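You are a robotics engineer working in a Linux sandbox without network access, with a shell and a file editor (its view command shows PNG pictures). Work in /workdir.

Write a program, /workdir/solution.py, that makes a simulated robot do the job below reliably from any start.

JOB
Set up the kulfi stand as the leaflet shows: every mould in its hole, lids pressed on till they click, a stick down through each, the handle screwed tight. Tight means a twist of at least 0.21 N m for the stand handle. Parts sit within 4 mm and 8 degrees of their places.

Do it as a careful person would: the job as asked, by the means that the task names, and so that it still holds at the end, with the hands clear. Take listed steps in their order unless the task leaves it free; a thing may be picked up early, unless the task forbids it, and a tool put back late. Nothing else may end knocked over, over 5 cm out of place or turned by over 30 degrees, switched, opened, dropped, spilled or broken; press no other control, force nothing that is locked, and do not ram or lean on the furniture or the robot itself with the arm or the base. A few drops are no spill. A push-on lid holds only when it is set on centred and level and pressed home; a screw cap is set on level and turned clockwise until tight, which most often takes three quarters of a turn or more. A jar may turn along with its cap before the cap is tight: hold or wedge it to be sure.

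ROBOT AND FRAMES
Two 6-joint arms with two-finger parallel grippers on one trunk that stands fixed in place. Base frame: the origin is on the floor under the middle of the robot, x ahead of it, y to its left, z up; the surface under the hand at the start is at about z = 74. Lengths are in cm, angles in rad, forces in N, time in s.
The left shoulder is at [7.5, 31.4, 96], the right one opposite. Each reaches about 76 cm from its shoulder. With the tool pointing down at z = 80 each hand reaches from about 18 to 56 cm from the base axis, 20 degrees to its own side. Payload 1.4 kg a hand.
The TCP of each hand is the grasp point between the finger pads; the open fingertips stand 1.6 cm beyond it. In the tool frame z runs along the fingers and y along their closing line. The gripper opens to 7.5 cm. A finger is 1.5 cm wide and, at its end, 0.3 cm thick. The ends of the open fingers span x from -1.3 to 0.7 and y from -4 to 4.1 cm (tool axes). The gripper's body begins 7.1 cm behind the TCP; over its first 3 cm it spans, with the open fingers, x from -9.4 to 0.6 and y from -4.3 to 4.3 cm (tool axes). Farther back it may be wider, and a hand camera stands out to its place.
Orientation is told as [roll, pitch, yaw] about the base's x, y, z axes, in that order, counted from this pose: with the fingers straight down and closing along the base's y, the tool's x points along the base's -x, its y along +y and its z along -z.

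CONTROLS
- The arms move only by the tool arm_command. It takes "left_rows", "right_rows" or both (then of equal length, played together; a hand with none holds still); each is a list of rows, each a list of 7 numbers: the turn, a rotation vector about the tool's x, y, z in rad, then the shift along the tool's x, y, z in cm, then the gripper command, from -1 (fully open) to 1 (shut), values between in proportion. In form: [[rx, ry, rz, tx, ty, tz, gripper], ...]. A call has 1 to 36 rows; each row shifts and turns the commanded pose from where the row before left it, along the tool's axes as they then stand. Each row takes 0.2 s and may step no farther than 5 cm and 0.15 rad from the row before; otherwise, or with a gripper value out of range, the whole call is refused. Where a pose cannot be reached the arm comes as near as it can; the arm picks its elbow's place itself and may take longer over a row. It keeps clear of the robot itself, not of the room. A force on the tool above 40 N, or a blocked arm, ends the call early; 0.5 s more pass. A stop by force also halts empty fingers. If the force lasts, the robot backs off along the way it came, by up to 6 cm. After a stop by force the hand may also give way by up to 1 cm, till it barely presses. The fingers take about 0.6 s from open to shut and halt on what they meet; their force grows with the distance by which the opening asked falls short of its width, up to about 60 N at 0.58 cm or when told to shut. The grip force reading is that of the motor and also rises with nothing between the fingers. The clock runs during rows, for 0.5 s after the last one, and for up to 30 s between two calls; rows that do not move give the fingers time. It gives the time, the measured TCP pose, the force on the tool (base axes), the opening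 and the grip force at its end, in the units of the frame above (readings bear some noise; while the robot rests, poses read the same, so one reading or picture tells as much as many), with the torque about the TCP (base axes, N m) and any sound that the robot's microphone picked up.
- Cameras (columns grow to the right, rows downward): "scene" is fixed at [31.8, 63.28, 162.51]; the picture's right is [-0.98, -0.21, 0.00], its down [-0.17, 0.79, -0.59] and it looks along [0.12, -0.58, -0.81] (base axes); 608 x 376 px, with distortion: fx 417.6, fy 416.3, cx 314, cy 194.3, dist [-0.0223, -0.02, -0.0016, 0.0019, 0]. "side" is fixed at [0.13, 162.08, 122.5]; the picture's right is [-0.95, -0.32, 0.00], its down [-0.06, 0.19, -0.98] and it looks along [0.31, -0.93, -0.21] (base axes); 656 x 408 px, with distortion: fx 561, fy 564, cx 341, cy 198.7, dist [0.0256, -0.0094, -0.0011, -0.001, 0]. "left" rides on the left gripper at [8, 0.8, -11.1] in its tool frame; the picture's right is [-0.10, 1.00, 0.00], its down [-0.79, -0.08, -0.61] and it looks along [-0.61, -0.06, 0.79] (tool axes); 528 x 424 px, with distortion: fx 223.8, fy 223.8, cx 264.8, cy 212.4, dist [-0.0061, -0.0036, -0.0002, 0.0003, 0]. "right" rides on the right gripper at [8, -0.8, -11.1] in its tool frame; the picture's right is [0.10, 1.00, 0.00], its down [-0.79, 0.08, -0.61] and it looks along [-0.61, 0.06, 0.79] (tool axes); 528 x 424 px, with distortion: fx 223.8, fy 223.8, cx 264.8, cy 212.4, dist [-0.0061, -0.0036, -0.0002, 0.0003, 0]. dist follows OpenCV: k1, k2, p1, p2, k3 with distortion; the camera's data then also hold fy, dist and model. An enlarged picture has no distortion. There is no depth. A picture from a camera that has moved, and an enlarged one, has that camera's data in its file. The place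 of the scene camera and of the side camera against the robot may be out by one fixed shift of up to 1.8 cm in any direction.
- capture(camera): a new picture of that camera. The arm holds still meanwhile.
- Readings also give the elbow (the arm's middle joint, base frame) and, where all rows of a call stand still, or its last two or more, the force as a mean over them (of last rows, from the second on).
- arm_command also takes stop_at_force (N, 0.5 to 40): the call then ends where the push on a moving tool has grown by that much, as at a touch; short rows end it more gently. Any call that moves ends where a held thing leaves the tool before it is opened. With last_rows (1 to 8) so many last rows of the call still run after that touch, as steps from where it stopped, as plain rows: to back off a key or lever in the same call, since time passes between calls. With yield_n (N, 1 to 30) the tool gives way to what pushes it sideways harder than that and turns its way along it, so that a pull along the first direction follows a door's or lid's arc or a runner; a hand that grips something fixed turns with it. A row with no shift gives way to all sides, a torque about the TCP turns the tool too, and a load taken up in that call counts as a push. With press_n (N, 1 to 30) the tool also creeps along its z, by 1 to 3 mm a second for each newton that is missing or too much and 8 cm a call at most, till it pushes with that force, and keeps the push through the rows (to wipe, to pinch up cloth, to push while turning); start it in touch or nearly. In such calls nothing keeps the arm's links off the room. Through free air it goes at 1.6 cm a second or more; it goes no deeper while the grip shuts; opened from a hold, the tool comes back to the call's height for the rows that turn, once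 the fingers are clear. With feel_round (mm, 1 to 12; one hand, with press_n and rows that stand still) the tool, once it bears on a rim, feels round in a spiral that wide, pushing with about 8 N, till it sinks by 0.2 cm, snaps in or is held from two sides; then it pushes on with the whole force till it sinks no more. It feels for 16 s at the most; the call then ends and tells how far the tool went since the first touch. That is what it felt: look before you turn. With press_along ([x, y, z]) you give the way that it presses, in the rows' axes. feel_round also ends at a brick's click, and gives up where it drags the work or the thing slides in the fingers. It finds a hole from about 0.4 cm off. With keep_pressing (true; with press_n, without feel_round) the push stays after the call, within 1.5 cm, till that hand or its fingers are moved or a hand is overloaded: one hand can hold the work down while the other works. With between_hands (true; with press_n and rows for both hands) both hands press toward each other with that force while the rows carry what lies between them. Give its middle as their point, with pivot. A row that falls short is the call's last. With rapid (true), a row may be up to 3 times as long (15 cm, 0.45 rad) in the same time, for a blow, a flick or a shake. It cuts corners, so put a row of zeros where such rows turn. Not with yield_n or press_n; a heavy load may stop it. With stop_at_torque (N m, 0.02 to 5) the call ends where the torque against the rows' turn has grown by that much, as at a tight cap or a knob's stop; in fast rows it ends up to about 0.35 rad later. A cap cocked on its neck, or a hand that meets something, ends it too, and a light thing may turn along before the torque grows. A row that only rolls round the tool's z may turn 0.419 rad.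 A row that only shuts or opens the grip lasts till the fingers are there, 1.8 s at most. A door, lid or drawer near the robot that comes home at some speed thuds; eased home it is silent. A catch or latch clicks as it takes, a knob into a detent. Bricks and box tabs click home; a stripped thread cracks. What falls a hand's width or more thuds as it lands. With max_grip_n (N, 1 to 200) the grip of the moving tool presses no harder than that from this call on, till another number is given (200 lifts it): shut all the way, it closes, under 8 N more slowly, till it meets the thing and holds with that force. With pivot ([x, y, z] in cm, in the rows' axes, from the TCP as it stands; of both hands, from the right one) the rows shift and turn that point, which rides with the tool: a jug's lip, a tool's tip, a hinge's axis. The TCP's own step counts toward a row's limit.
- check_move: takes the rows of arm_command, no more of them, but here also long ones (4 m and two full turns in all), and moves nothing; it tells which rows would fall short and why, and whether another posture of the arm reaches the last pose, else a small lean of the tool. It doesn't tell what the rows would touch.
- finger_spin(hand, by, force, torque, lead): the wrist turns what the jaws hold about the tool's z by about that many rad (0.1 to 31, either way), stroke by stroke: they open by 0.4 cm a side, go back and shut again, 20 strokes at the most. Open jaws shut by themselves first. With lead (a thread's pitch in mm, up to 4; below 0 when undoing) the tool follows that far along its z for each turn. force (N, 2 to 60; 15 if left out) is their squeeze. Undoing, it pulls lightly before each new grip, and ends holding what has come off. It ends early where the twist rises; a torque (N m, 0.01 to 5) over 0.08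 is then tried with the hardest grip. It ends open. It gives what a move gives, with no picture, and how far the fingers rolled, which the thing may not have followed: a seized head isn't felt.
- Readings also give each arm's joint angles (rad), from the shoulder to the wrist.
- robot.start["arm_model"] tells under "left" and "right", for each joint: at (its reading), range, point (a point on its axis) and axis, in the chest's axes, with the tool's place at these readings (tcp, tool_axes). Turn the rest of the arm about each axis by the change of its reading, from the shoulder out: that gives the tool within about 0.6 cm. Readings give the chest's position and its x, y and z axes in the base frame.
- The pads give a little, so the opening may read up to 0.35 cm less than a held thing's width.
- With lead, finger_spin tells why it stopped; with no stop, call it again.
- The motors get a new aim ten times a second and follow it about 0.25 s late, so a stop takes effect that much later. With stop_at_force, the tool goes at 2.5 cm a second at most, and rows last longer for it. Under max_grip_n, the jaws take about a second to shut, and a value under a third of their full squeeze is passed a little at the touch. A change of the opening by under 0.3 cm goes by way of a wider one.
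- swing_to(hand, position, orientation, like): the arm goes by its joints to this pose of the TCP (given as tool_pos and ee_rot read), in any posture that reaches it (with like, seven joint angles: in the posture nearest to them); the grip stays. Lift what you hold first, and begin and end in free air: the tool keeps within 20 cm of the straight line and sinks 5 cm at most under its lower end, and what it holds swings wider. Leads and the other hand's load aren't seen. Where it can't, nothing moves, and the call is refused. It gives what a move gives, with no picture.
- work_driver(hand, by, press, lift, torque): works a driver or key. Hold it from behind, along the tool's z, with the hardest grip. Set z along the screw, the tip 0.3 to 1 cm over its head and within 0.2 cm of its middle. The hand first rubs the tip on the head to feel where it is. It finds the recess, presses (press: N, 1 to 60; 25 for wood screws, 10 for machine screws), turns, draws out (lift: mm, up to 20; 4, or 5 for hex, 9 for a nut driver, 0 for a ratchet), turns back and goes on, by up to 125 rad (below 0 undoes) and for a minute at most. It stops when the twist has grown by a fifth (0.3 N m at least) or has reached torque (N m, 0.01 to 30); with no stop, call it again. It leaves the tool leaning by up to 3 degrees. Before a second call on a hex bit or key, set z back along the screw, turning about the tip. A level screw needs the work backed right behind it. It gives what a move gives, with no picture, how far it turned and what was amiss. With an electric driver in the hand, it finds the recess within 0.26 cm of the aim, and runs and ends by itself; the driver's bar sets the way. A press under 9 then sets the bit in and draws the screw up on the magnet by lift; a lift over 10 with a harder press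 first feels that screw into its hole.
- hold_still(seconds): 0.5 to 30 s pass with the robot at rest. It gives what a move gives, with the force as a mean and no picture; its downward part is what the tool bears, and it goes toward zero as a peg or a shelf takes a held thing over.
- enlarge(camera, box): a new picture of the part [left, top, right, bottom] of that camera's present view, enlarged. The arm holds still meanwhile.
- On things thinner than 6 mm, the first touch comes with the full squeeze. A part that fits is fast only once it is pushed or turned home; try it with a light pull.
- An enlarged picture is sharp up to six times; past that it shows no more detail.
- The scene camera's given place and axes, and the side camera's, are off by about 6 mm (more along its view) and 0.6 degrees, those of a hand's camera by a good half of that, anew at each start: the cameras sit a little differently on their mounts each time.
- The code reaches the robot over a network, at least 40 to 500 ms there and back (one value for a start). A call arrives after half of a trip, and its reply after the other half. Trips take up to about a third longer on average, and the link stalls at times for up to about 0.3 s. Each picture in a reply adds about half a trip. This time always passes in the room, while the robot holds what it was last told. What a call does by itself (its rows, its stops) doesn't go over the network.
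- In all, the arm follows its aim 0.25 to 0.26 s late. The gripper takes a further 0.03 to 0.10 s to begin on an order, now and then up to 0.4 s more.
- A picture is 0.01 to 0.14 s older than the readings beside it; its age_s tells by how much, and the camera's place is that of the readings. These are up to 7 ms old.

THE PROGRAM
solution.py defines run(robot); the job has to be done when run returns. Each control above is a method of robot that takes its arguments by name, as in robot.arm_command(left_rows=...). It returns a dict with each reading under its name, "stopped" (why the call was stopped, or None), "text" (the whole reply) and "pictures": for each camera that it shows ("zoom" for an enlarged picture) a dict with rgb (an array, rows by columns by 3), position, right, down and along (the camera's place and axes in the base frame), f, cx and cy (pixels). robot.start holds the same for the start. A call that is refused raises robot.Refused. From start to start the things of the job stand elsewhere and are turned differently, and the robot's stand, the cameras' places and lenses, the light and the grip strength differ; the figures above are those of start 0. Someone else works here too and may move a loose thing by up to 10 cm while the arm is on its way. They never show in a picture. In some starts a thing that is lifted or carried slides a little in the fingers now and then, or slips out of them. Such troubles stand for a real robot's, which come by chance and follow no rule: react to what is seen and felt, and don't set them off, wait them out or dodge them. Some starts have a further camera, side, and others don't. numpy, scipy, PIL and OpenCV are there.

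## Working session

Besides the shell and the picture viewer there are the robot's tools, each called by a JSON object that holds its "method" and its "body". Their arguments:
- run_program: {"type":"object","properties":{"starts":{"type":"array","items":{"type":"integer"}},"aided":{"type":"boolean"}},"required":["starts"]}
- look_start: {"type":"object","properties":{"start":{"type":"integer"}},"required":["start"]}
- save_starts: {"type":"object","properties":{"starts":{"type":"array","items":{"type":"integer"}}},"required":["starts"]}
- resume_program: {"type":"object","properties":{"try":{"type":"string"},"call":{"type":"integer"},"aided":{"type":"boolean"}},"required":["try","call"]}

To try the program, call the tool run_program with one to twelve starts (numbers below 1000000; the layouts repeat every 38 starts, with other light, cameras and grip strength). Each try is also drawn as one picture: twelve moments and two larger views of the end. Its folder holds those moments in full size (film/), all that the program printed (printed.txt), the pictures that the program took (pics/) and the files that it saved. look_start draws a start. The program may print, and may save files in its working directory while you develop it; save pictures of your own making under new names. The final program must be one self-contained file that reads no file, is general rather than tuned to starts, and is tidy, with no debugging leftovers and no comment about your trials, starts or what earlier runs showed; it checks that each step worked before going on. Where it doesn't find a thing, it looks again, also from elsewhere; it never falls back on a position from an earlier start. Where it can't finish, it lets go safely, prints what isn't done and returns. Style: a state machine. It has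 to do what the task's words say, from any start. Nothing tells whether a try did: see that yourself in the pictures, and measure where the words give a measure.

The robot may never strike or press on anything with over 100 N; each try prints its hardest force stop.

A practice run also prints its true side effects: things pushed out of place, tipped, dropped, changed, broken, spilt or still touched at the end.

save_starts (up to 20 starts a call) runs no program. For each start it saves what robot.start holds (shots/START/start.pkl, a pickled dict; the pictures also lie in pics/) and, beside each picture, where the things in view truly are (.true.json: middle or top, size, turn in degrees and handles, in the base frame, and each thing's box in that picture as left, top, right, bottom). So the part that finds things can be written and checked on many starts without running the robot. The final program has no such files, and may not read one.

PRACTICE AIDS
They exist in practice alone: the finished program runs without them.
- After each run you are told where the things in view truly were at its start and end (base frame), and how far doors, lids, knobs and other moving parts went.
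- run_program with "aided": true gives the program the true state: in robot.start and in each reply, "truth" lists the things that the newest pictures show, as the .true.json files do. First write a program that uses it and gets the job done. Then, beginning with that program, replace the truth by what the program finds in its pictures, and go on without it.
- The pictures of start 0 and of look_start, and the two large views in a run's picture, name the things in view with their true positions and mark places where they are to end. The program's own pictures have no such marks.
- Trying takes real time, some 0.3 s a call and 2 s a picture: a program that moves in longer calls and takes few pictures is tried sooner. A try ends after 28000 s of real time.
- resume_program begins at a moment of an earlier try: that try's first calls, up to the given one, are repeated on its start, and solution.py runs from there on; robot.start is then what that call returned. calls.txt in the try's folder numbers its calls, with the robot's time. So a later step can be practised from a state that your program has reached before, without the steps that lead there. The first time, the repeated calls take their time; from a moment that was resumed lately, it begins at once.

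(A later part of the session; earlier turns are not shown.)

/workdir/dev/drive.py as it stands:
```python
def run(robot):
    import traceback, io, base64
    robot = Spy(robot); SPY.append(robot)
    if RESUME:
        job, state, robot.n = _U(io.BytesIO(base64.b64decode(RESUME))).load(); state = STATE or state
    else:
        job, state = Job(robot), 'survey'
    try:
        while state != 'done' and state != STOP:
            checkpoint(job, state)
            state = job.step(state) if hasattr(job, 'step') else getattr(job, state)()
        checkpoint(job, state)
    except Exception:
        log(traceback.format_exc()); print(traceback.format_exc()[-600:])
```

{"method": "run_program", "body": {"starts": [57,58,59,60,61,62,63,64,65,66,67,68], "aided": true}}

```text
start 57: the program ran to its end; ended at 68 s after 18 calls; force stops 0; side effects: none; picture: runs/028_start57/film.png
truly, at the start (base frame, cm): kulfi stand middle [50.5, 7.7, 78.1], turned -87.0 degrees; holder plate middle [52.2, -25.2, 76.0], turned -74.0 degrees; kulfi mould middle [36.5, 40.2, 79.6], turned -90.0 degrees; kulfi mould middle [36.5, 32.0, 79.6], turned -90.0 degrees; kulfi mould middle [36.5, 23.8, 79.6], turned -90.0 degrees; kulfi mould middle [45.0, 40.2, 79.6], turned -90.0 degrees; kulfi mould middle [45.0, 32.0, 79.6], turned -90.0 degrees; kulfi mould middle [45.0, 23.8, 79.6], turned -90.0 degrees; bamboo stick middle [54.3, 42.2, 81.7], turned -90.0 degrees; bamboo stick middle [54.7, 38.0, 81.7], turned -90.0 degrees; bamboo stick middle [54.5, 34.0, 81.7], turned -90.0 degrees; bamboo stick middle [54.5, 30.0, 81.7], turned -90.0 degrees; bamboo stick middle [54.3, 26.0, 81.7], turned -90.0 degrees; bamboo stick middle [54.3, 22.2, 81.7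], turned -90.0 degrees; mould lid middle [34.1, -8.2, 76.2], turned -88.0 degrees; mould lid middle [34.4, -16.0, 76.2], turned -88.0 degrees
truly, at the end (base frame, cm): kulfi stand middle [50.5, 7.7, 78.1], turned -87.0 degrees; holder plate middle [52.2, -25.2, 76.0], turned -74.0 degrees; kulfi mould middle [36.5, 40.2, 79.6], turned -90.0 degrees; kulfi mould middle [36.5, 32.0, 79.6], turned -90.0 degrees; kulfi mould middle [36.5, 23.8, 79.6], turned -90.0 degrees; kulfi mould middle [45.0, 40.2, 79.6], turned -90.0 degrees; kulfi mould middle [45.0, 32.0, 79.6], turned -90.0 degrees; kulfi mould middle [45.0, 23.8, 79.6], turned -90.0 degrees; bamboo stick middle [54.3, 42.2, 81.7], turned -90.0 degrees; bamboo stick middle [54.7, 38.0, 81.7], turned -90.0 degrees; bamboo stick middle [54.5, 34.0, 81.7], turned -90.0 degrees; bamboo stick middle [54.5, 30.0, 81.7], turned -90.0 degrees; bamboo stick middle [54.3, 26.0, 81.7], turned -90.0 degrees; bamboo stick middle [54.3, 22.2, 81.7], turned -90.0 degrees; mould lid middle [34.1, -8.2, 76.2], turned -88.0 degrees; mould lid middle [34.4, -16.0, 76.2], turned -88.0 degrees
Traceback (most recent call last):
  File "solution.py", line 1947, in run
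    checkpoint(job, state)
    ~~~~~~~~~~^^^^^^^^^^^^
  File "solution.py", line 1932, in checkpoint
    with open('ck/%04d_%s.pkl' % (SPY[0].n, state), 'wb') as f: _P(f).dump((job, state, SPY[0].n))
                                                                ~~~~~~~~~~^^^^^^^^^^^^^^^^^^^^^^^^
_pickle.PicklingError: Can't pickle <class '<run_path>.Grasp'>: import of module '<run_path>' failed

start 58: the program ran to its end; ended at 73 s after 18 calls; force stops 0; side effects: none; picture: runs/028_start58/film.png
truly, at the start (base frame, cm): kulfi stand middle [46.2, 7.9, 78.1], turned -96.0 degrees; holder plate middle [51.5, -27.3, 76.0], turned -84.0 degrees; kulfi mould middle [36.5, 40.2, 79.6], turned -90.0 degrees; kulfi mould middle [36.5, 32.0, 79.6], turned -90.0 degrees; kulfi mould middle [36.5, 23.8, 79.6], turned -90.0 degrees; kulfi mould middle [45.0, 40.2, 79.6], turned -90.0 degrees; kulfi mould middle [45.0, 32.0, 79.6], turned -90.0 degrees; kulfi mould middle [45.0, 23.8, 79.6], turned -90.0 degrees; bamboo stick middle [54.3, 42.2, 81.7], turned -90.0 degrees; bamboo stick middle [54.7, 38.0, 81.7], turned -90.0 degrees; bamboo stick middle [54.5, 34.0, 81.7], turned -90.0 degrees; bamboo stick middle [54.5, 30.0, 81.7], turned -90.0 degrees; bamboo stick middle [54.3, 26.0, 81.7], turned -90.0 degrees; bamboo stick middle [54.3, 22.2, 81.7], turned -90.0 degrees; mould lid middle [36.4, -7.4, 76.2], turned -98.0 degrees; mould lid middle [35.4, -15.1, 76.2], turned -98.0 degrees
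truly, at the end (base frame, cm): kulfi stand middle [46.2, 7.9, 78.1], turned -96.0 degrees; holder plate middle [51.5, -27.3, 76.0], turned -84.0 degrees; kulfi mould middle [36.5, 40.2, 79.6], turned -90.0 degrees; kulfi mould middle [36.5, 32.0, 79.6], turned -90.0 degrees; kulfi mould middle [36.5, 23.8, 79.6], turned -90.0 degrees; kulfi mould middle [45.0, 40.2, 79.6], turned -90.0 degrees; kulfi mould middle [45.0, 32.0, 79.6], turned -90.0 degrees; kulfi mould middle [45.0, 23.8, 79.6], turned -90.0 degrees; bamboo stick middle [54.3, 42.2, 81.7], turned -90.0 degrees; bamboo stick middle [54.7, 38.0, 81.7], turned -90.0 degrees; bamboo stick middle [54.5, 34.0, 81.7], turned -90.0 degrees; bamboo stick middle [54.5, 30.0, 81.7], turned -90.0 degrees; bamboo stick middle [54.3, 26.0, 81.7], turned -90.0 degrees; bamboo stick middle [54.3, 22.2, 81.7], turned -90.0 degrees; mould lid middle [36.4, -7.4, 76.2], turned -98.0 degrees; mould lid middle [35.4, -15.1, 76.2], turned -98.0 degrees
Traceback (most recent call last):
  File "solution.py", line 1947, in run
    checkpoint(job, state)
    ~~~~~~~~~~^^^^^^^^^^^^
  File "solution.py", line 1932, in checkpoint
    with open('ck/%04d_%s.pkl' % (SPY[0].n, state), 'wb') as f: _P(f).dump((job, state, SPY[0].n))
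                                                                ~~~~~~~~~~^^^^^^^^^^^^^^^^^^^^^^^^
_pickle.PicklingError: Can't pickle <class '<run_path>.Grasp'>: import of module '<run_path>' failed

start 59: the program ran to its end; ended at 68 s after 18 calls; force stops 0; side effects: none; picture: runs/028_start59/film.png
truly, at the start (base frame, cm): kulfi stand middle [49.1, 7.0, 78.1], turned -82.0 degrees; holder plate middle [50.3, -28.6, 76.0], turned -75.0 degrees; kulfi mould middle [36.0, 41.1, 79.6], turned -93.0 degrees; kulfi mould middle [35.5, 33.0, 79.6], turned -93.0 degrees; kulfi mould middle [35.0, 24.8, 79.6], turned -93.0 degrees; kulfi mould middle [44.5, 40.7, 79.6], turned -93.0 degrees; kulfi mould middle [44.0, 32.5, 79.6], turned -93.0 degrees; kulfi mould middle [43.5, 24.3, 79.6], turned -93.0 degrees; bamboo stick middle [53.9, 42.1, 81.7], turned -93.0 degrees; bamboo stick middle [54.0, 37.9, 81.7], turned -93.0 degrees; bamboo stick middle [53.6, 33.9, 81.7], turned -93.0 degrees; bamboo stick middle [53.4, 29.9, 81.7], turned -93.0 degrees; bamboo stick middle [53.0, 25.9, 81.7], turned -93.0 degrees; bamboo stick middle [52.7, 22.1, 81.7], turned -93.0 degrees; mould lid middle [32.4, -11.3, 76.2], turned -89.0 degrees; mould lid middle [32.6, -19.1, 76.2], turned -89.0 degrees
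truly, at the end (base frame, cm): kulfi stand middle [49.1, 7.0, 78.1], turned -82.0 degrees; holder plate middle [50.3, -28.6, 76.0], turned -75.0 degrees; kulfi mould middle [36.0, 41.1, 79.6], turned -93.0 degrees; kulfi mould middle [35.5, 33.0, 79.6], turned -93.0 degrees; kulfi mould middle [35.0, 24.8, 79.6], turned -93.0 degrees; kulfi mould middle [44.5, 40.7, 79.6], turned -93.0 degrees; kulfi mould middle [44.0, 32.5, 79.6], turned -93.0 degrees; kulfi mould middle [43.5, 24.3, 79.6], turned -93.0 degrees; bamboo stick middle [53.9, 42.1, 81.7], turned -93.0 degrees; bamboo stick middle [54.0, 37.9, 81.7], turned -93.0 degrees; bamboo stick middle [53.6, 33.9, 81.7], turned -93.0 degrees; bamboo stick middle [53.4, 29.9, 81.7], turned -93.0 degrees; bamboo stick middle [53.0, 25.9, 81.7], turned -93.0 degrees; bamboo stick middle [52.7, 22.1, 81.7], turned -93.0 degrees; mould lid middle [32.4, -11.3, 76.2], turned -89.0 degrees; mould lid middle [32.6, -19.1, 76.2], turned -89.0 degrees
Traceback (most recent call last):
  File "solution.py", line 1947, in run
    checkpoint(job, state)
    ~~~~~~~~~~^^^^^^^^^^^^
  File "solution.py", line 1932, in checkpoint
    with open('ck/%04d_%s.pkl' % (SPY[0].n, state), 'wb') as f: _P(f).dump((job, state, SPY[0].n))
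                                                                ~~~~~~~~~~^^^^^^^^^^^^^^^^^^^^^^^^
_pickle.PicklingError: Can't pickle <class '<run_path>.Grasp'>: import of module '<run_path>' failed

start 60: the program ran to its end; ended at 70 s after 18 calls; force stops 0; side effects: none; picture: runs/028_start60/film.png
truly, at the start (base frame, cm): kulfi stand middle [49.8, 7.7, 78.1], turned -91.0 degrees; holder plate middle [50.1, -27.1, 76.0], turned -76.0 degrees; kulfi mould middle [34.1, 40.7, 79.6], turned -94.0 degrees; kulfi mould middle [33.6, 32.6, 79.6], turned -94.0 degrees; kulfi mould middle [33.1, 24.4, 79.6], turned -94.0 degrees; kulfi mould middle [42.6, 40.2, 79.6], turned -94.0 degrees; kulfi mould middle [42.1, 32.0, 79.6], turned -94.0 degrees; kulfi mould middle [41.6, 23.8, 79.6], turned -94.0 degrees; bamboo stick middle [52.0, 41.6, 81.7], turned -94.0 degrees; bamboo stick middle [52.1, 37.5, 81.7], turned -94.0 degrees; bamboo stick middle [51.7, 33.4, 81.7], turned -94.0 degrees; bamboo stick middle [51.6, 29.4, 81.7], turned -94.0 degrees; bamboo stick middle [51.0, 25.4, 81.7], turned -94.0 degrees; bamboo stick middle [50.8, 21.6, 81.7], turned -94.0 degrees; mould lid middle [32.8, -9.2, 76.2], turned -90.0 degrees; mould lid middle [32.7, -17.0, 76.2], turned -90.0 degrees
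truly, at the end (base frame, cm): kulfi stand middle [49.8, 7.7, 78.1], turned -91.0 degrees; holder plate middle [50.1, -27.1, 76.0], turned -76.0 degrees; kulfi mould middle [34.1, 40.7, 79.6], turned -94.0 degrees; kulfi mould middle [33.6, 32.6, 79.6], turned -94.0 degrees; kulfi mould middle [33.1, 24.4, 79.6], turned -94.0 degrees; kulfi mould middle [42.6, 40.2, 79.6], turned -94.0 degrees; kulfi mould middle [42.1, 32.0, 79.6], turned -94.0 degrees; kulfi mould middle [41.6, 23.8, 79.6], turned -94.0 degrees; bamboo stick middle [52.0, 41.6, 81.7], turned -94.0 degrees; bamboo stick middle [52.1, 37.5, 81.7], turned -94.0 degrees; bamboo stick middle [51.7, 33.4, 81.7], turned -94.0 degrees; bamboo stick middle [51.6, 29.4, 81.7], turned -94.0 degrees; bamboo stick middle [51.0, 25.4, 81.7], turned -94.0 degrees; bamboo stick middle [50.8, 21.6, 81.7], turned -94.0 degrees; mould lid middle [32.8, -9.2, 76.2], turned -90.0 degrees; mould lid middle [32.7, -17.0, 76.2], turned -90.0 degrees
Traceback (most recent call last):
  File "solution.py", line 1947, in run
    checkpoint(job, state)
    ~~~~~~~~~~^^^^^^^^^^^^
  File "solution.py", line 1932, in checkpoint
    with open('ck/%04d_%s.pkl' % (SPY[0].n, state), 'wb') as f: _P(f).dump((job, state, SPY[0].n))
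                                                                ~~~~~~~~~~^^^^^^^^^^^^^^^^^^^^^^^^
_pickle.PicklingError: Can't pickle <class '<run_path>.Grasp'>: import of module '<run_path>' failed

start 61: the program ran to its end; ended at 65 s after 18 calls; force stops 0; side effects: none; picture: runs/028_start61/film.png
truly, at the start (base frame, cm): kulfi stand middle [50.3, 5.3, 78.1], turned -96.0 degrees; holder plate middle [53.8, -28.4, 76.0], turned -80.0 degrees; kulfi mould middle [36.5, 40.2, 79.6], turned -90.0 degrees; kulfi mould middle [36.5, 32.0, 79.6], turned -90.0 degrees; kulfi mould middle [36.5, 23.8, 79.6], turned -90.0 degrees; kulfi mould middle [45.0, 40.2, 79.6], turned -90.0 degrees; kulfi mould middle [45.0, 32.0, 79.6], turned -90.0 degrees; kulfi mould middle [45.0, 23.8, 79.6], turned -90.0 degrees; bamboo stick middle [54.3, 42.2, 81.7], turned -90.0 degrees; bamboo stick middle [54.7, 38.0, 81.7], turned -90.0 degrees; bamboo stick middle [54.5, 34.0, 81.7], turned -90.0 degrees; bamboo stick middle [54.5, 30.0, 81.7], turned -90.0 degrees; bamboo stick middle [54.3, 26.0, 81.7], turned -90.0 degrees; bamboo stick middle [54.3, 22.2, 81.7], turned -90.0 degrees; mould lid middle [37.4, -9.7, 76.2], turned -94.0 degrees; mould lid middle [36.9, -17.4, 76.2], turned -94.0 degrees
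truly, at the end (base frame, cm): kulfi stand middle [50.3, 5.3, 78.1], turned -96.0 degrees; holder plate middle [53.8, -28.4, 76.0], turned -80.0 degrees; kulfi mould middle [36.5, 40.2, 79.6], turned -90.0 degrees; kulfi mould middle [36.5, 32.0, 79.6], turned -90.0 degrees; kulfi mould middle [36.5, 23.8, 79.6], turned -90.0 degrees; kulfi mould middle [45.0, 40.2, 79.6], turned -90.0 degrees; kulfi mould middle [45.0, 32.0, 79.6], turned -90.0 degrees; kulfi mould middle [45.0, 23.8, 79.6], turned -90.0 degrees; bamboo stick middle [54.3, 42.2, 81.7], turned -90.0 degrees; bamboo stick middle [54.7, 38.0, 81.7], turned -90.0 degrees; bamboo stick middle [54.5, 34.0, 81.7], turned -90.0 degrees; bamboo stick middle [54.5, 30.0, 81.7], turned -90.0 degrees; bamboo stick middle [54.3, 26.0, 81.7], turned -90.0 degrees; bamboo stick middle [54.3, 22.2, 81.7], turned -90.0 degrees; mould lid middle [37.4, -9.7, 76.2], turned -94.0 degrees; mould lid middle [36.9, -17.4, 76.2], turned -94.0 degrees
Traceback (most recent call last):
  File "solution.py", line 1947, in run
    checkpoint(job, state)
    ~~~~~~~~~~^^^^^^^^^^^^
  File "solution.py", line 1932, in checkpoint
    with open('ck/%04d_%s.pkl' % (SPY[0].n, state), 'wb') as f: _P(f).dump((job, state, SPY[0].n))
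                                                                ~~~~~~~~~~^^^^^^^^^^^^^^^^^^^^^^^^
_pickle.PicklingError: Can't pickle <class '<run_path>.Grasp'>: import of module '<run_path>' failed

start 62: the program ran to its end; ended at 64 s after 18 calls; force stops 0; side effects: none; picture: runs/028_start62/film.png
truly, at the start (base frame, cm): kulfi stand middle [48.6, 6.5, 78.1], turned -85.0 degrees; holder plate middle [52.0, -26.9, 76.0], turned -72.0 degrees; kulfi mould middle [35.0, 39.8, 79.6], turned -87.0 degrees; kulfi mould middle [35.3, 31.6, 79.6], turned -87.0 degrees; kulfi mould middle [35.7, 23.4, 79.6], turned -87.0 degrees; kulfi mould middle [43.4, 40.2, 79.6], turned -87.0 degrees; kulfi mould middle [43.8, 32.0, 79.6], turned -87.0 degrees; kulfi mould middle [44.2, 23.8, 79.6], turned -87.0 degrees; bamboo stick middle [52.7, 42.6, 81.7], turned -87.0 degrees; bamboo stick middle [53.1, 38.4, 81.7], turned -87.0 degrees; bamboo stick middle [53.2, 34.4, 81.7], turned -87.0 degrees; bamboo stick middle [53.4, 30.5, 81.7], turned -87.0 degrees; bamboo stick middle [53.6, 26.5, 81.7], turned -87.0 degrees; bamboo stick middle [53.6, 22.6, 81.7], turned -87.0 degrees; mould lid middle [33.2, -10.6, 76.2], turned -86.0 degrees; mould lid middle [33.8, -18.4, 76.2], turned -86.0 degrees
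truly, at the end (base frame, cm): kulfi stand middle [48.6, 6.5, 78.1], turned -85.0 degrees; holder plate middle [52.0, -26.9, 76.0], turned -72.0 degrees; kulfi mould middle [35.0, 39.8, 79.6], turned -87.0 degrees; kulfi mould middle [35.3, 31.6, 79.6], turned -87.0 degrees; kulfi mould middle [35.7, 23.4, 79.6], turned -87.0 degrees; kulfi mould middle [43.4, 40.2, 79.6], turned -87.0 degrees; kulfi mould middle [43.8, 32.0, 79.6], turned -87.0 degrees; kulfi mould middle [44.2, 23.8, 79.6], turned -87.0 degrees; bamboo stick middle [52.7, 42.6, 81.7], turned -87.0 degrees; bamboo stick middle [53.1, 38.4, 81.7], turned -87.0 degrees; bamboo stick middle [53.2, 34.4, 81.7], turned -87.0 degrees; bamboo stick middle [53.4, 30.5, 81.7], turned -87.0 degrees; bamboo stick middle [53.6, 26.5, 81.7], turned -87.0 degrees; bamboo stick middle [53.6, 22.6, 81.7], turned -87.0 degrees; mould lid middle [33.2, -10.6, 76.2], turned -86.0 degrees; mould lid middle [33.8, -18.4, 76.2], turned -86.0 degrees
Traceback (most recent call last):
  File "solution.py", line 1947, in run
    checkpoint(job, state)
    ~~~~~~~~~~^^^^^^^^^^^^
  File "solution.py", line 1932, in checkpoint
    with open('ck/%04d_%s.pkl' % (SPY[0].n, state), 'wb') as f: _P(f).dump((job, state, SPY[0].n))
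                                                                ~~~~~~~~~~^^^^^^^^^^^^^^^^^^^^^^^^
_pickle.PicklingError: Can't pickle <class '<run_path>.Grasp'>: import of module '<run_path>' failed

start 63: the program ran to its end; ended at 69 s after 18 calls; force stops 0; side effects: none; picture: runs/028_start63/film.png
truly, at the start (base frame, cm): kulfi stand middle [49.7, 2.7, 78.1], turned -89.0 degrees; holder plate middle [56.3, -29.3, 76.0], turned -75.0 degrees; kulfi mould middle [36.5, 40.2, 79.6], turned -90.0 degrees; kulfi mould middle [36.5, 32.0, 79.6], turned -90.0 degrees; kulfi mould middle [36.5, 23.8, 79.6], turned -90.0 degrees; kulfi mould middle [45.0, 40.2, 79.6], turned -90.0 degrees; kulfi mould middle [45.0, 32.0, 79.6], turned -90.0 degrees; kulfi mould middle [45.0, 23.8, 79.6], turned -90.0 degrees; bamboo stick middle [54.3, 42.2, 81.7], turned -90.0 degrees; bamboo stick middle [54.7, 38.0, 81.7], turned -90.0 degrees; bamboo stick middle [54.5, 34.0, 81.7], turned -90.0 degrees; bamboo stick middle [54.5, 30.0, 81.7], turned -90.0 degrees; bamboo stick middle [54.3, 26.0, 81.7], turned -90.0 degrees; bamboo stick middle [54.3, 22.2, 81.7], turned -90.0 degrees; mould lid middle [38.7, -11.7, 76.2], turned -89.0 degrees; mould lid middle [38.7, -19.5, 76.2], turned -89.0 degrees
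truly, at the end (base frame, cm): kulfi stand middle [49.7, 2.7, 78.1], turned -89.0 degrees; holder plate middle [56.3, -29.3, 76.0], turned -75.0 degrees; kulfi mould middle [36.5, 40.2, 79.6], turned -90.0 degrees; kulfi mould middle [36.5, 32.0, 79.6], turned -90.0 degrees; kulfi mould middle [36.5, 23.8, 79.6], turned -90.0 degrees; kulfi mould middle [45.0, 40.2, 79.6], turned -90.0 degrees; kulfi mould middle [45.0, 32.0, 79.6], turned -90.0 degrees; kulfi mould middle [45.0, 23.8, 79.6], turned -90.0 degrees; bamboo stick middle [54.3, 42.2, 81.7], turned -90.0 degrees; bamboo stick middle [54.7, 38.0, 81.7], turned -90.0 degrees; bamboo stick middle [54.5, 34.0, 81.7], turned -90.0 degrees; bamboo stick middle [54.5, 30.0, 81.7], turned -90.0 degrees; bamboo stick middle [54.3, 26.0, 81.7], turned -90.0 degrees; bamboo stick middle [54.3, 22.2, 81.7], turned -90.0 degrees; mould lid middle [38.7, -11.7, 76.2], turned -89.0 degrees; mould lid middle [38.7, -19.5, 76.2], turned -89.0 degrees
Traceback (most recent call last):
  File "solution.py", line 1947, in run
    checkpoint(job, state)
    ~~~~~~~~~~^^^^^^^^^^^^
  File "solution.py", line 1932, in checkpoint
    with open('ck/%04d_%s.pkl' % (SPY[0].n, state), 'wb') as f: _P(f).dump((job, state, SPY[0].n))
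                                                                ~~~~~~~~~~^^^^^^^^^^^^^^^^^^^^^^^^
_pickle.PicklingError: Can't pickle <class '<run_path>.Grasp'>: import of module '<run_path>' failed

start 64: the program ran to its end; ended at 68 s after 18 calls; force stops 0; side effects: none; picture: runs/028_start64/film.png
truly, at the start (base frame, cm): kulfi stand middle [48.7, 7.4, 78.1], turned -93.0 degrees; holder plate middle [53.4, -27.7, 76.0], turned -83.0 degrees; kulfi mould middle [36.4, 39.6, 79.6], turned -88.0 degrees; kulfi mould middle [36.7, 31.4, 79.6], turned -88.0 degrees; kulfi mould middle [36.9, 23.2, 79.6], turned -88.0 degrees; kulfi mould middle [44.9, 39.9, 79.6], turned -88.0 degrees; kulfi mould middle [45.2, 31.7, 79.6], turned -88.0 degrees; kulfi mould middle [45.4, 23.5, 79.6], turned -88.0 degrees; bamboo stick middle [54.1, 42.1, 81.7], turned -88.0 degrees; bamboo stick middle [54.6, 38.0, 81.7], turned -88.0 degrees; bamboo stick middle [54.6, 34.0, 81.7], turned -88.0 degrees; bamboo stick middle [54.7, 30.0, 81.7], turned -88.0 degrees; bamboo stick middle [54.7, 26.0, 81.7], turned -88.0 degrees; bamboo stick middle [54.8, 22.1, 81.7], turned -88.0 degrees; mould lid middle [38.2, -8.0, 76.2], turned -97.0 degrees; mould lid middle [37.2, -15.7, 76.2], turned -97.0 degrees
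truly, at the end (base frame, cm): kulfi stand middle [48.7, 7.4, 78.1], turned -93.0 degrees; holder plate middle [53.4, -27.7, 76.0], turned -83.0 degrees; kulfi mould middle [36.4, 39.6, 79.6], turned -88.0 degrees; kulfi mould middle [36.7, 31.4, 79.6], turned -88.0 degrees; kulfi mould middle [36.9, 23.2, 79.6], turned -88.0 degrees; kulfi mould middle [44.9, 39.9, 79.6], turned -88.0 degrees; kulfi mould middle [45.2, 31.7, 79.6], turned -88.0 degrees; kulfi mould middle [45.4, 23.5, 79.6], turned -88.0 degrees; bamboo stick middle [54.1, 42.1, 81.7], turned -88.0 degrees; bamboo stick middle [54.6, 38.0, 81.7], turned -88.0 degrees; bamboo stick middle [54.6, 34.0, 81.7], turned -88.0 degrees; bamboo stick middle [54.7, 30.0, 81.7], turned -88.0 degrees; bamboo stick middle [54.7, 26.0, 81.7], turned -88.0 degrees; bamboo stick middle [54.8, 22.1, 81.7], turned -88.0 degrees; mould lid middle [38.2, -8.0, 76.2], turned -97.0 degrees; mould lid middle [37.2, -15.7, 76.2], turned -97.0 degrees
Traceback (most recent call last):
  File "solution.py", line 1947, in run
    checkpoint(job, state)
    ~~~~~~~~~~^^^^^^^^^^^^
  File "solution.py", line 1932, in checkpoint
    with open('ck/%04d_%s.pkl' % (SPY[0].n, state), 'wb') as f: _P(f).dump((job, state, SPY[0].n))
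                                                                ~~~~~~~~~~^^^^^^^^^^^^^^^^^^^^^^^^
_pickle.PicklingError: Can't pickle <class '<run_path>.Grasp'>: import of module '<run_path>' failed

start 65: the program ran to its end; ended at 65 s after 18 calls; force stops 0; side effects: none; picture: runs/028_start65/film.png
truly, at the start (base frame, cm): kulfi stand middle [49.7, 7.5, 78.1], turned -89.0 degrees; holder plate middle [52.2, -27.3, 76.0], turned -84.0 degrees; kulfi mould middle [32.9, 39.5, 79.6], turned -88.0 degrees; kulfi mould middle [33.1, 31.3, 79.6], turned -88.0 degrees; kulfi mould middle [33.4, 23.1, 79.6], turned -88.0 degrees; kulfi mould middle [41.4, 39.7, 79.6], turned -88.0 degrees; kulfi mould middle [41.6, 31.5, 79.6], turned -88.0 degrees; kulfi mould middle [41.9, 23.3, 79.6], turned -88.0 degrees; bamboo stick middle [50.7, 41.9, 81.7], turned -88.0 degrees; bamboo stick middle [51.2, 37.8, 81.7], turned -88.0 degrees; bamboo stick middle [51.1, 33.8, 81.7], turned -88.0 degrees; bamboo stick middle [51.2, 29.8, 81.7], turned -88.0 degrees; bamboo stick middle [51.1, 25.8, 81.7], turned -88.0 degrees; bamboo stick middle [51.2, 22.0, 81.7], turned -88.0 degrees; mould lid middle [37.3, -7.5, 76.2], turned -98.0 degrees; mould lid middle [36.2, -15.2, 76.2], turned -98.0 degrees
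truly, at the end (base frame, cm): kulfi stand middle [49.7, 7.5, 78.1], turned -89.0 degrees; holder plate middle [52.2, -27.3, 76.0], turned -84.0 degrees; kulfi mould middle [32.9, 39.5, 79.6], turned -88.0 degrees; kulfi mould middle [33.1, 31.3, 79.6], turned -88.0 degrees; kulfi mould middle [33.4, 23.1, 79.6], turned -88.0 degrees; kulfi mould middle [41.4, 39.7, 79.6], turned -88.0 degrees; kulfi mould middle [41.6, 31.5, 79.6], turned -88.0 degrees; kulfi mould middle [41.9, 23.3, 79.6], turned -88.0 degrees; bamboo stick middle [50.7, 41.9, 81.7], turned -88.0 degrees; bamboo stick middle [51.2, 37.8, 81.7], turned -88.0 degrees; bamboo stick middle [51.1, 33.8, 81.7], turned -88.0 degrees; bamboo stick middle [51.2, 29.8, 81.7], turned -88.0 degrees; bamboo stick middle [51.1, 25.8, 81.7], turned -88.0 degrees; bamboo stick middle [51.2, 22.0, 81.7], turned -88.0 degrees; mould lid middle [37.3, -7.5, 76.2], turned -98.0 degrees; mould lid middle [36.2, -15.2, 76.2], turned -98.0 degrees
Traceback (most recent call last):
  File "solution.py", line 1947, in run
    checkpoint(job, state)
    ~~~~~~~~~~^^^^^^^^^^^^
  File "solution.py", line 1932, in checkpoint
    with open('ck/%04d_%s.pkl' % (SPY[0].n, state), 'wb') as f: _P(f).dump((job, state, SPY[0].n))
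                                                                ~~~~~~~~~~^^^^^^^^^^^^^^^^^^^^^^^^
_pickle.PicklingError: Can't pickle <class '<run_path>.Grasp'>: import of module '<run_path>' failed

start 66: the program ran to its end; ended at 64 s after 18 calls; force stops 0; side effects: none; picture: runs/028_start66/film.png
truly, at the start (base frame, cm): kulfi stand middle [48.1, 8.6, 78.1], turned -90.0 degrees; holder plate middle [53.9, -25.8, 76.0], turned -70.0 degrees; kulfi mould middle [36.6, 40.5, 79.6], turned -88.0 degrees; kulfi mould middle [36.8, 32.3, 79.6], turned -88.0 degrees; kulfi mould middle [37.1, 24.1, 79.6], turned -88.0 degrees; kulfi mould middle [45.1, 40.7, 79.6], turned -88.0 degrees; kulfi mould middle [45.3, 32.5, 79.6], turned -88.0 degrees; kulfi mould middle [45.6, 24.3, 79.6], turned -88.0 degrees; bamboo stick middle [54.3, 43.0, 81.7], turned -88.0 degrees; bamboo stick middle [54.7, 38.8, 81.7], turned -88.0 degrees; bamboo stick middle [54.8, 34.8, 81.7], turned -88.0 degrees; bamboo stick middle [54.9, 30.8, 81.7], turned -88.0 degrees; bamboo stick middle [54.8, 26.8, 81.7], turned -88.0 degrees; bamboo stick middle [54.9, 23.0, 81.7], turned -88.0 degrees; mould lid middle [34.8, -9.9, 76.2], turned -84.0 degrees; mould lid middle [35.6, -17.6, 76.2], turned -84.0 degrees
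truly, at the end (base frame, cm): kulfi stand middle [48.1, 8.6, 78.1], turned -90.0 degrees; holder plate middle [53.9, -25.8, 76.0], turned -70.0 degrees; kulfi mould middle [36.6, 40.5, 79.6], turned -88.0 degrees; kulfi mould middle [36.8, 32.3, 79.6], turned -88.0 degrees; kulfi mould middle [37.1, 24.1, 79.6], turned -88.0 degrees; kulfi mould middle [45.1, 40.7, 79.6], turned -88.0 degrees; kulfi mould middle [45.3, 32.5, 79.6], turned -88.0 degrees; kulfi mould middle [45.6, 24.3, 79.6], turned -88.0 degrees; bamboo stick middle [54.3, 43.0, 81.7], turned -88.0 degrees; bamboo stick middle [54.7, 38.8, 81.7], turned -88.0 degrees; bamboo stick middle [54.8, 34.8, 81.7], turned -88.0 degrees; bamboo stick middle [54.9, 30.8, 81.7], turned -88.0 degrees; bamboo stick middle [54.8, 26.8, 81.7], turned -88.0 degrees; bamboo stick middle [54.9, 23.0, 81.7], turned -88.0 degrees; mould lid middle [34.8, -9.9, 76.2], turned -84.0 degrees; mould lid middle [35.6, -17.6, 76.2], turned -84.0 degrees
Traceback (most recent call last):
  File "solution.py", line 1947, in run
    checkpoint(job, state)
    ~~~~~~~~~~^^^^^^^^^^^^
  File "solution.py", line 1932, in checkpoint
    with open('ck/%04d_%s.pkl' % (SPY[0].n, state), 'wb') as f: _P(f).dump((job, state, SPY[0].n))
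                                                                ~~~~~~~~~~^^^^^^^^^^^^^^^^^^^^^^^^
_pickle.PicklingError: Can't pickle <class '<run_path>.Grasp'>: import of module '<run_path>' failed

start 67: the program ran to its end; ended at 65 s after 18 calls; force stops 0; side effects: none; picture: runs/028_start67/film.png
truly, at the start (base frame, cm): kulfi stand middle [46.9, 5.0, 78.1], turned -92.0 degrees; holder plate middle [53.4, -27.2, 76.0], turned -75.0 degrees; kulfi mould middle [34.8, 39.2, 79.6], turned -86.0 degrees; kulfi mould middle [35.3, 31.0, 79.6], turned -86.0 degrees; kulfi mould middle [35.9, 22.8, 79.6], turned -86.0 degrees; kulfi mould middle [43.2, 39.8, 79.6], turned -86.0 degrees; kulfi mould middle [43.8, 31.6, 79.6], turned -86.0 degrees; kulfi mould middle [44.4, 23.4, 79.6], turned -86.0 degrees; bamboo stick middle [52.4, 42.4, 81.7], turned -86.0 degrees; bamboo stick middle [52.9, 38.3, 81.7], turned -86.0 degrees; bamboo stick middle [53.1, 34.3, 81.7], turned -86.0 degrees; bamboo stick middle [53.4, 30.3, 81.7], turned -86.0 degrees; bamboo stick middle [53.5, 26.2, 81.7], turned -86.0 degrees; bamboo stick middle [53.8, 22.4, 81.7], turned -86.0 degrees; mould lid middle [35.6, -9.8, 76.2], turned -89.0 degrees; mould lid middle [35.7, -17.6, 76.2], turned -89.0 degrees
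truly, at the end (base frame, cm): kulfi stand middle [46.9, 5.0, 78.1], turned -92.0 degrees; holder plate middle [53.4, -27.2, 76.0], turned -75.0 degrees; kulfi mould middle [34.8, 39.2, 79.6], turned -86.0 degrees; kulfi mould middle [35.3, 31.0, 79.6], turned -86.0 degrees; kulfi mould middle [35.9, 22.8, 79.6], turned -86.0 degrees; kulfi mould middle [43.2, 39.8, 79.6], turned -86.0 degrees; kulfi mould middle [43.8, 31.6, 79.6], turned -86.0 degrees; kulfi mould middle [44.4, 23.4, 79.6], turned -86.0 degrees; bamboo stick middle [52.4, 42.4, 81.7], turned -86.0 degrees; bamboo stick middle [52.9, 38.3, 81.7], turned -86.0 degrees; bamboo stick middle [53.1, 34.3, 81.7], turned -86.0 degrees; bamboo stick middle [53.4, 30.3, 81.7], turned -86.0 degrees; bamboo stick middle [53.5, 26.2, 81.7], turned -86.0 degrees; bamboo stick middle [53.8, 22.4, 81.7], turned -86.0 degrees; mould lid middle [35.6, -9.8, 76.2], turned -89.0 degrees; mould lid middle [35.7, -17.6, 76.2], turned -89.0 degrees
Traceback (most recent call last):
  File "solution.py", line 1947, in run
    checkpoint(job, state)
    ~~~~~~~~~~^^^^^^^^^^^^
  File "solution.py", line 1932, in checkpoint
    with open('ck/%04d_%s.pkl' % (SPY[0].n, state), 'wb') as f: _P(f).dump((job, state, SPY[0].n))
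                                                                ~~~~~~~~~~^^^^^^^^^^^^^^^^^^^^^^^^
_pickle.PicklingError: Can't pickle <class '<run_path>.Grasp'>: import of module '<run_path>' failed

start 68: the program ran to its end; ended at 65 s after 18 calls; force stops 0; side effects: none; picture: runs/028_start68/film.png
truly, at the start (base frame, cm): kulfi stand middle [49.4, 5.7, 78.1], turned -94.0 degrees; holder plate middle [54.2, -27.2, 76.0], turned -73.0 degrees; kulfi mould middle [36.7, 40.0, 79.6], turned -91.0 degrees; kulfi mould middle [36.6, 31.8, 79.6], turned -91.0 degrees; kulfi mould middle [36.5, 23.6, 79.6], turned -91.0 degrees; kulfi mould middle [45.2, 39.8, 79.6], turned -91.0 degrees; kulfi mould middle [45.1, 31.6, 79.6], turned -91.0 degrees; kulfi mould middle [45.0, 23.4, 79.6], turned -91.0 degrees; bamboo stick middle [54.5, 41.7, 81.7], turned -91.0 degrees; bamboo stick middle [54.8, 37.5, 81.7], turned -91.0 degrees; bamboo stick middle [54.6, 33.5, 81.7], turned -91.0 degrees; bamboo stick middle [54.5, 29.5, 81.7], turned -91.0 degrees; bamboo stick middle [54.3, 25.5, 81.7], turned -91.0 degrees; bamboo stick middle [54.2, 21.7, 81.7], turned -91.0 degrees; mould lid middle [35.7, -10.5, 76.2], turned -87.0 degrees; mould lid middle [36.2, -18.3, 76.2], turned -87.0 degrees
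truly, at the end (base frame, cm): kulfi stand middle [49.4, 5.7, 78.1], turned -94.0 degrees; holder plate middle [54.2, -27.2, 76.0], turned -73.0 degrees; kulfi mould middle [36.7, 40.0, 79.6], turned -91.0 degrees; kulfi mould middle [36.6, 31.8, 79.6], turned -91.0 degrees; kulfi mould middle [36.5, 23.6, 79.6], turned -91.0 degrees; kulfi mould middle [45.2, 39.8, 79.6], turned -91.0 degrees; kulfi mould middle [45.1, 31.6, 79.6], turned -91.0 degrees; kulfi mould middle [45.0, 23.4, 79.6], turned -91.0 degrees; bamboo stick middle [54.5, 41.7, 81.7], turned -91.0 degrees; bamboo stick middle [54.8, 37.5, 81.7], turned -91.0 degrees; bamboo stick middle [54.6, 33.5, 81.7], turned -91.0 degrees; bamboo stick middle [54.5, 29.5, 81.7], turned -91.0 degrees; bamboo stick middle [54.3, 25.5, 81.7], turned -91.0 degrees; bamboo stick middle [54.2, 21.7, 81.7], turned -91.0 degrees; mould lid middle [35.7, -10.5, 76.2], turned -87.0 degrees; mould lid middle [36.2, -18.3, 76.2], turned -87.0 degrees
Traceback (most recent call last):
  File "solution.py", line 1947, in run
    checkpoint(job, state)
    ~~~~~~~~~~^^^^^^^^^^^^
  File "solution.py", line 1932, in checkpoint
    with open('ck/%04d_%s.pkl' % (SPY[0].n, state), 'wb') as f: _P(f).dump((job, state, SPY[0].n))
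                                                                ~~~~~~~~~~^^^^^^^^^^^^^^^^^^^^^^^^
_pickle.PicklingError: Can't pickle <class '<run_path>.Grasp'>: import of module '<run_path>' failed
```

```bash
cd /workdir; cat dev/harness.py; cat dev/build.py; cat dev/drop.py; wc -l src/*
```

```text
# ======== development harness ========
import pickle as _pk, time as _tm, os as _os
np.set_printoptions(precision=2, suppress=True, linewidth=220)
class Spy:
    def __init__(s, robot):
        s._r = robot; s.start = robot.start; s.Refused = robot.Refused; s.n = 0; s.truth = robot.start.get('truth'); s.t = 0
        s.f = open('calls.pkl', 'wb'); s._save('start', {}, robot.start)
    def _save(s, name, k, r):
        q = dict(r)
        if name != 'start': q['pictures'] = {c: {a: b for a, b in p.items() if a != 'rgb'} for c, p in r.get('pictures', {}).items()}
        _pk.dump((name, k, q), s.f); s.f.flush()
    def __getattr__(s, name):
        def call(**k):
            r = getattr(s._r, name)(**k); s.n += 1; s._save(name, k, r); s.truth = r.get('truth', s.truth); s.t = r.get('time', s.t)
            extra = [l for l in r['text'].split('\n') if not l.startswith(('left_', 'right_', 'time', 'chest', 'left joints allow', 'right joints allow'))] if name not in ('enlarge', 'capture') else []
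            if r.get('stopped') or extra: log('   [%s] stopped=%s %s' % (name, r.get('stopped'), extra))
            return r
        return call
_LOG = []; SPY = []
def log(*a):
    if not _LOG: _LOG.append(open('log.txt', 'w'))
    print('%4d %6.1f' % ((SPY[0].n, SPY[0].t) if SPY else (0, 0)), *a, file=_LOG[0], flush=True)
def overlay(world, view, bodies=None, scale=1):
    im = cv2.resize(view.rgb, None, fx=scale, fy=scale, interpolation=cv2.INTER_CUBIC)
    m = view.marks(world.bodies if bodies is None else bodies, world.blockers(view))
    for u in m.uv:
        x, y = np.round((u + .5) * scale - .5).astype(int); im[max(y - (scale > 1), 0):y + 1, max(x - (scale > 1), 0):x + 1] = (255, 0, 0)
    return im
_fit = World.fit
def _fit_spy(self, views, bodies=None, **k):
    _fit(self, views, bodies, **k)
    if SPY:
        _os.makedirs('ov', exist_ok=True)
        cv2.imwrite('ov/%04d.jpg' % SPY[0].n, np.hstack([overlay(self, v, bodies)[:424, :, ::-1] for v in views]), [cv2.IMWRITE_JPEG_QUALITY, 88, cv2.IMWRITE_JPEG_SAMPLING_FACTOR, cv2.IMWRITE_JPEG_SAMPLING_FACTOR_444])
World.fit = _fit_spy

class _P(_pk.Pickler):
    def persistent_id(s, o):
        if isinstance(o, Spy): return ('robot',)
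        if isinstance(o, Shape): return ('shape', [k for k, v in SHAPES.items() if v is o][0])
        if isinstance(o, type) and o.__name__ in ('Job', 'Hand', 'World', 'Body', 'Pose', 'View', 'Mouth'): return ('class', o.__name__)
        if isinstance(o, dict) and 'pictures' in o: return ('dict', {k: v for k, v in o.items() if k != 'pictures'})
        if isinstance(o, np.ndarray) and o.ndim == 3 and o.size > 1e5: return ('none',)
    def reducer_override(s, o):
        if type(o).__name__ in ('Job', 'Hand', 'World', 'Body', 'Pose', 'View'): return (type(o), (), dict(o.__dict__)) if False else (object.__new__, (type(o),), dict(o.__dict__))
        return NotImplemented
class _U(_pk.Unpickler):
    def persistent_load(s, t):
        return {'robot': lambda: SPY[0], 'shape': lambda: SHAPES[t[1]], 'class': lambda: globals()[t[1]], 'dict': lambda: t[1], 'none': lambda: None}[t[0]]()
def checkpoint(job, state):
    _os.makedirs('ck', exist_ok=True)
    with open('ck/%04d_%s.pkl' % (SPY[0].n, state), 'wb') as f: _P(f).dump((job, state, SPY[0].n))
    log('== STATE', state)
import sys,glob,base64,re
# usage: build.py [resume=ckfile] [stop=state] [final] extra.py ...
A=sys.argv[1:]; opt=dict(a.split('=') for a in A if '=' in a); extra=[a for a in A if a.endswith('.py')]
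src=''.join(open(f).read() for f in sorted(glob.glob(opt.get('src','/workdir/src')+'/[a-z]_*.py')))
if 'final' in A:
    src=''.join(l for l in src.splitlines(True) if not re.match(r'\s*log\(',l) and '# DEV' not in l)
else:
    ck=base64.b64encode(open(opt['resume'],'rb').read()).decode() if 'resume' in opt else None
    src+='\n'+open('/workdir/dev/harness.py').read()+'\nRESUME=%r\nSTOP=%r\nSTATE=%r\n'%(ck,opt.get('stop'),opt.get('state'))+open('/workdir/dev/drive.py').read()
    for f in extra: src+='\n'+open('/workdir/dev/'+f).read()
open('/workdir/solution.py','w').write(src.rstrip()+'\n')
compile(src,'s','exec'); print(len(src.split('\n')),'lines')
# practice only: loads are let fall on the way, to exercise the recovery states
CHANCE = {'plate': 0.45, 'mould': 0.35, 'lid': 0.12, 'stick': 0.1, 'handle': 0.85}
STOP = 'reach_knob'
D = {}
_travel = travel
def travel(world, hand, frame):
    if not D:
        D['rng'] = np.random.default_rng(int(abs(hand.robot.start['left_tool_pos'][0]) * 1000) + SEED); D['skip'] = []; D['done'] = []
    if hand.load and D.get('state') == 'aim' and D['job'].failures == 0 and D['rng'].random() < CHANCE[hand.load.kind]:
        D['arm'] = hand
    _travel(world, hand, frame)
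def _arm_command(s, **k):
    call = Spy.__getattr__(s, 'arm_command'); hand = D.pop('arm', None) if D else None
    if not hand: return call(**k)
    key = hand.side + '_rows'; rows = k[key]; n = int(D['rng'].integers(2, max(len(rows) - 3, 3)))
    g = 1 - 2 * min(GRASPS[hand.load.kind].width + 1.5, 7.5) / OPEN
    call(**{key: rows[:n] + [r[:6] + [g] for r in rows[n:n + 1]]})
    r = call(**{key: [[0.0] * 6 + [1.0]] * 3}); log('DEV DROP', hand.load.kind, n, len(rows))
    return dict(r, stopped='dev drop')
Spy.arm_command = _arm_command
_step = Job.step; _free = Job.free_mouths
Job.free_mouths = lambda self, kind: [m for m in _free(self, kind) if m not in D.get('skip', [])]
def step(self, state):
    if D: D['state'] = state; D['job'] = self
    if state == 'give_up' and self.stand and not self.hand.load and self.part.kind in ('mould', 'lid', 'stick'):
        log('DEV GIVE UP', self.part.kind); print('gave up on', self.part.kind); self.failures = 0; self.world.drop(self.part)
        D['skip'].append(self.free_mouths(self.part.kind)[-1]); return 'choose'
    return _step(self, state)
Job.step = step
PATIENCE = 5
SEED = 1
  112 src/a_basics.py
  232 src/b_shapes.py
  136 src/c_view.py
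  232 src/d_hand.py
  234 src/e_world.py
  167 src/f_eyes.py
  268 src/g_moves.py
  496 src/h_job.py
 1877 total
```

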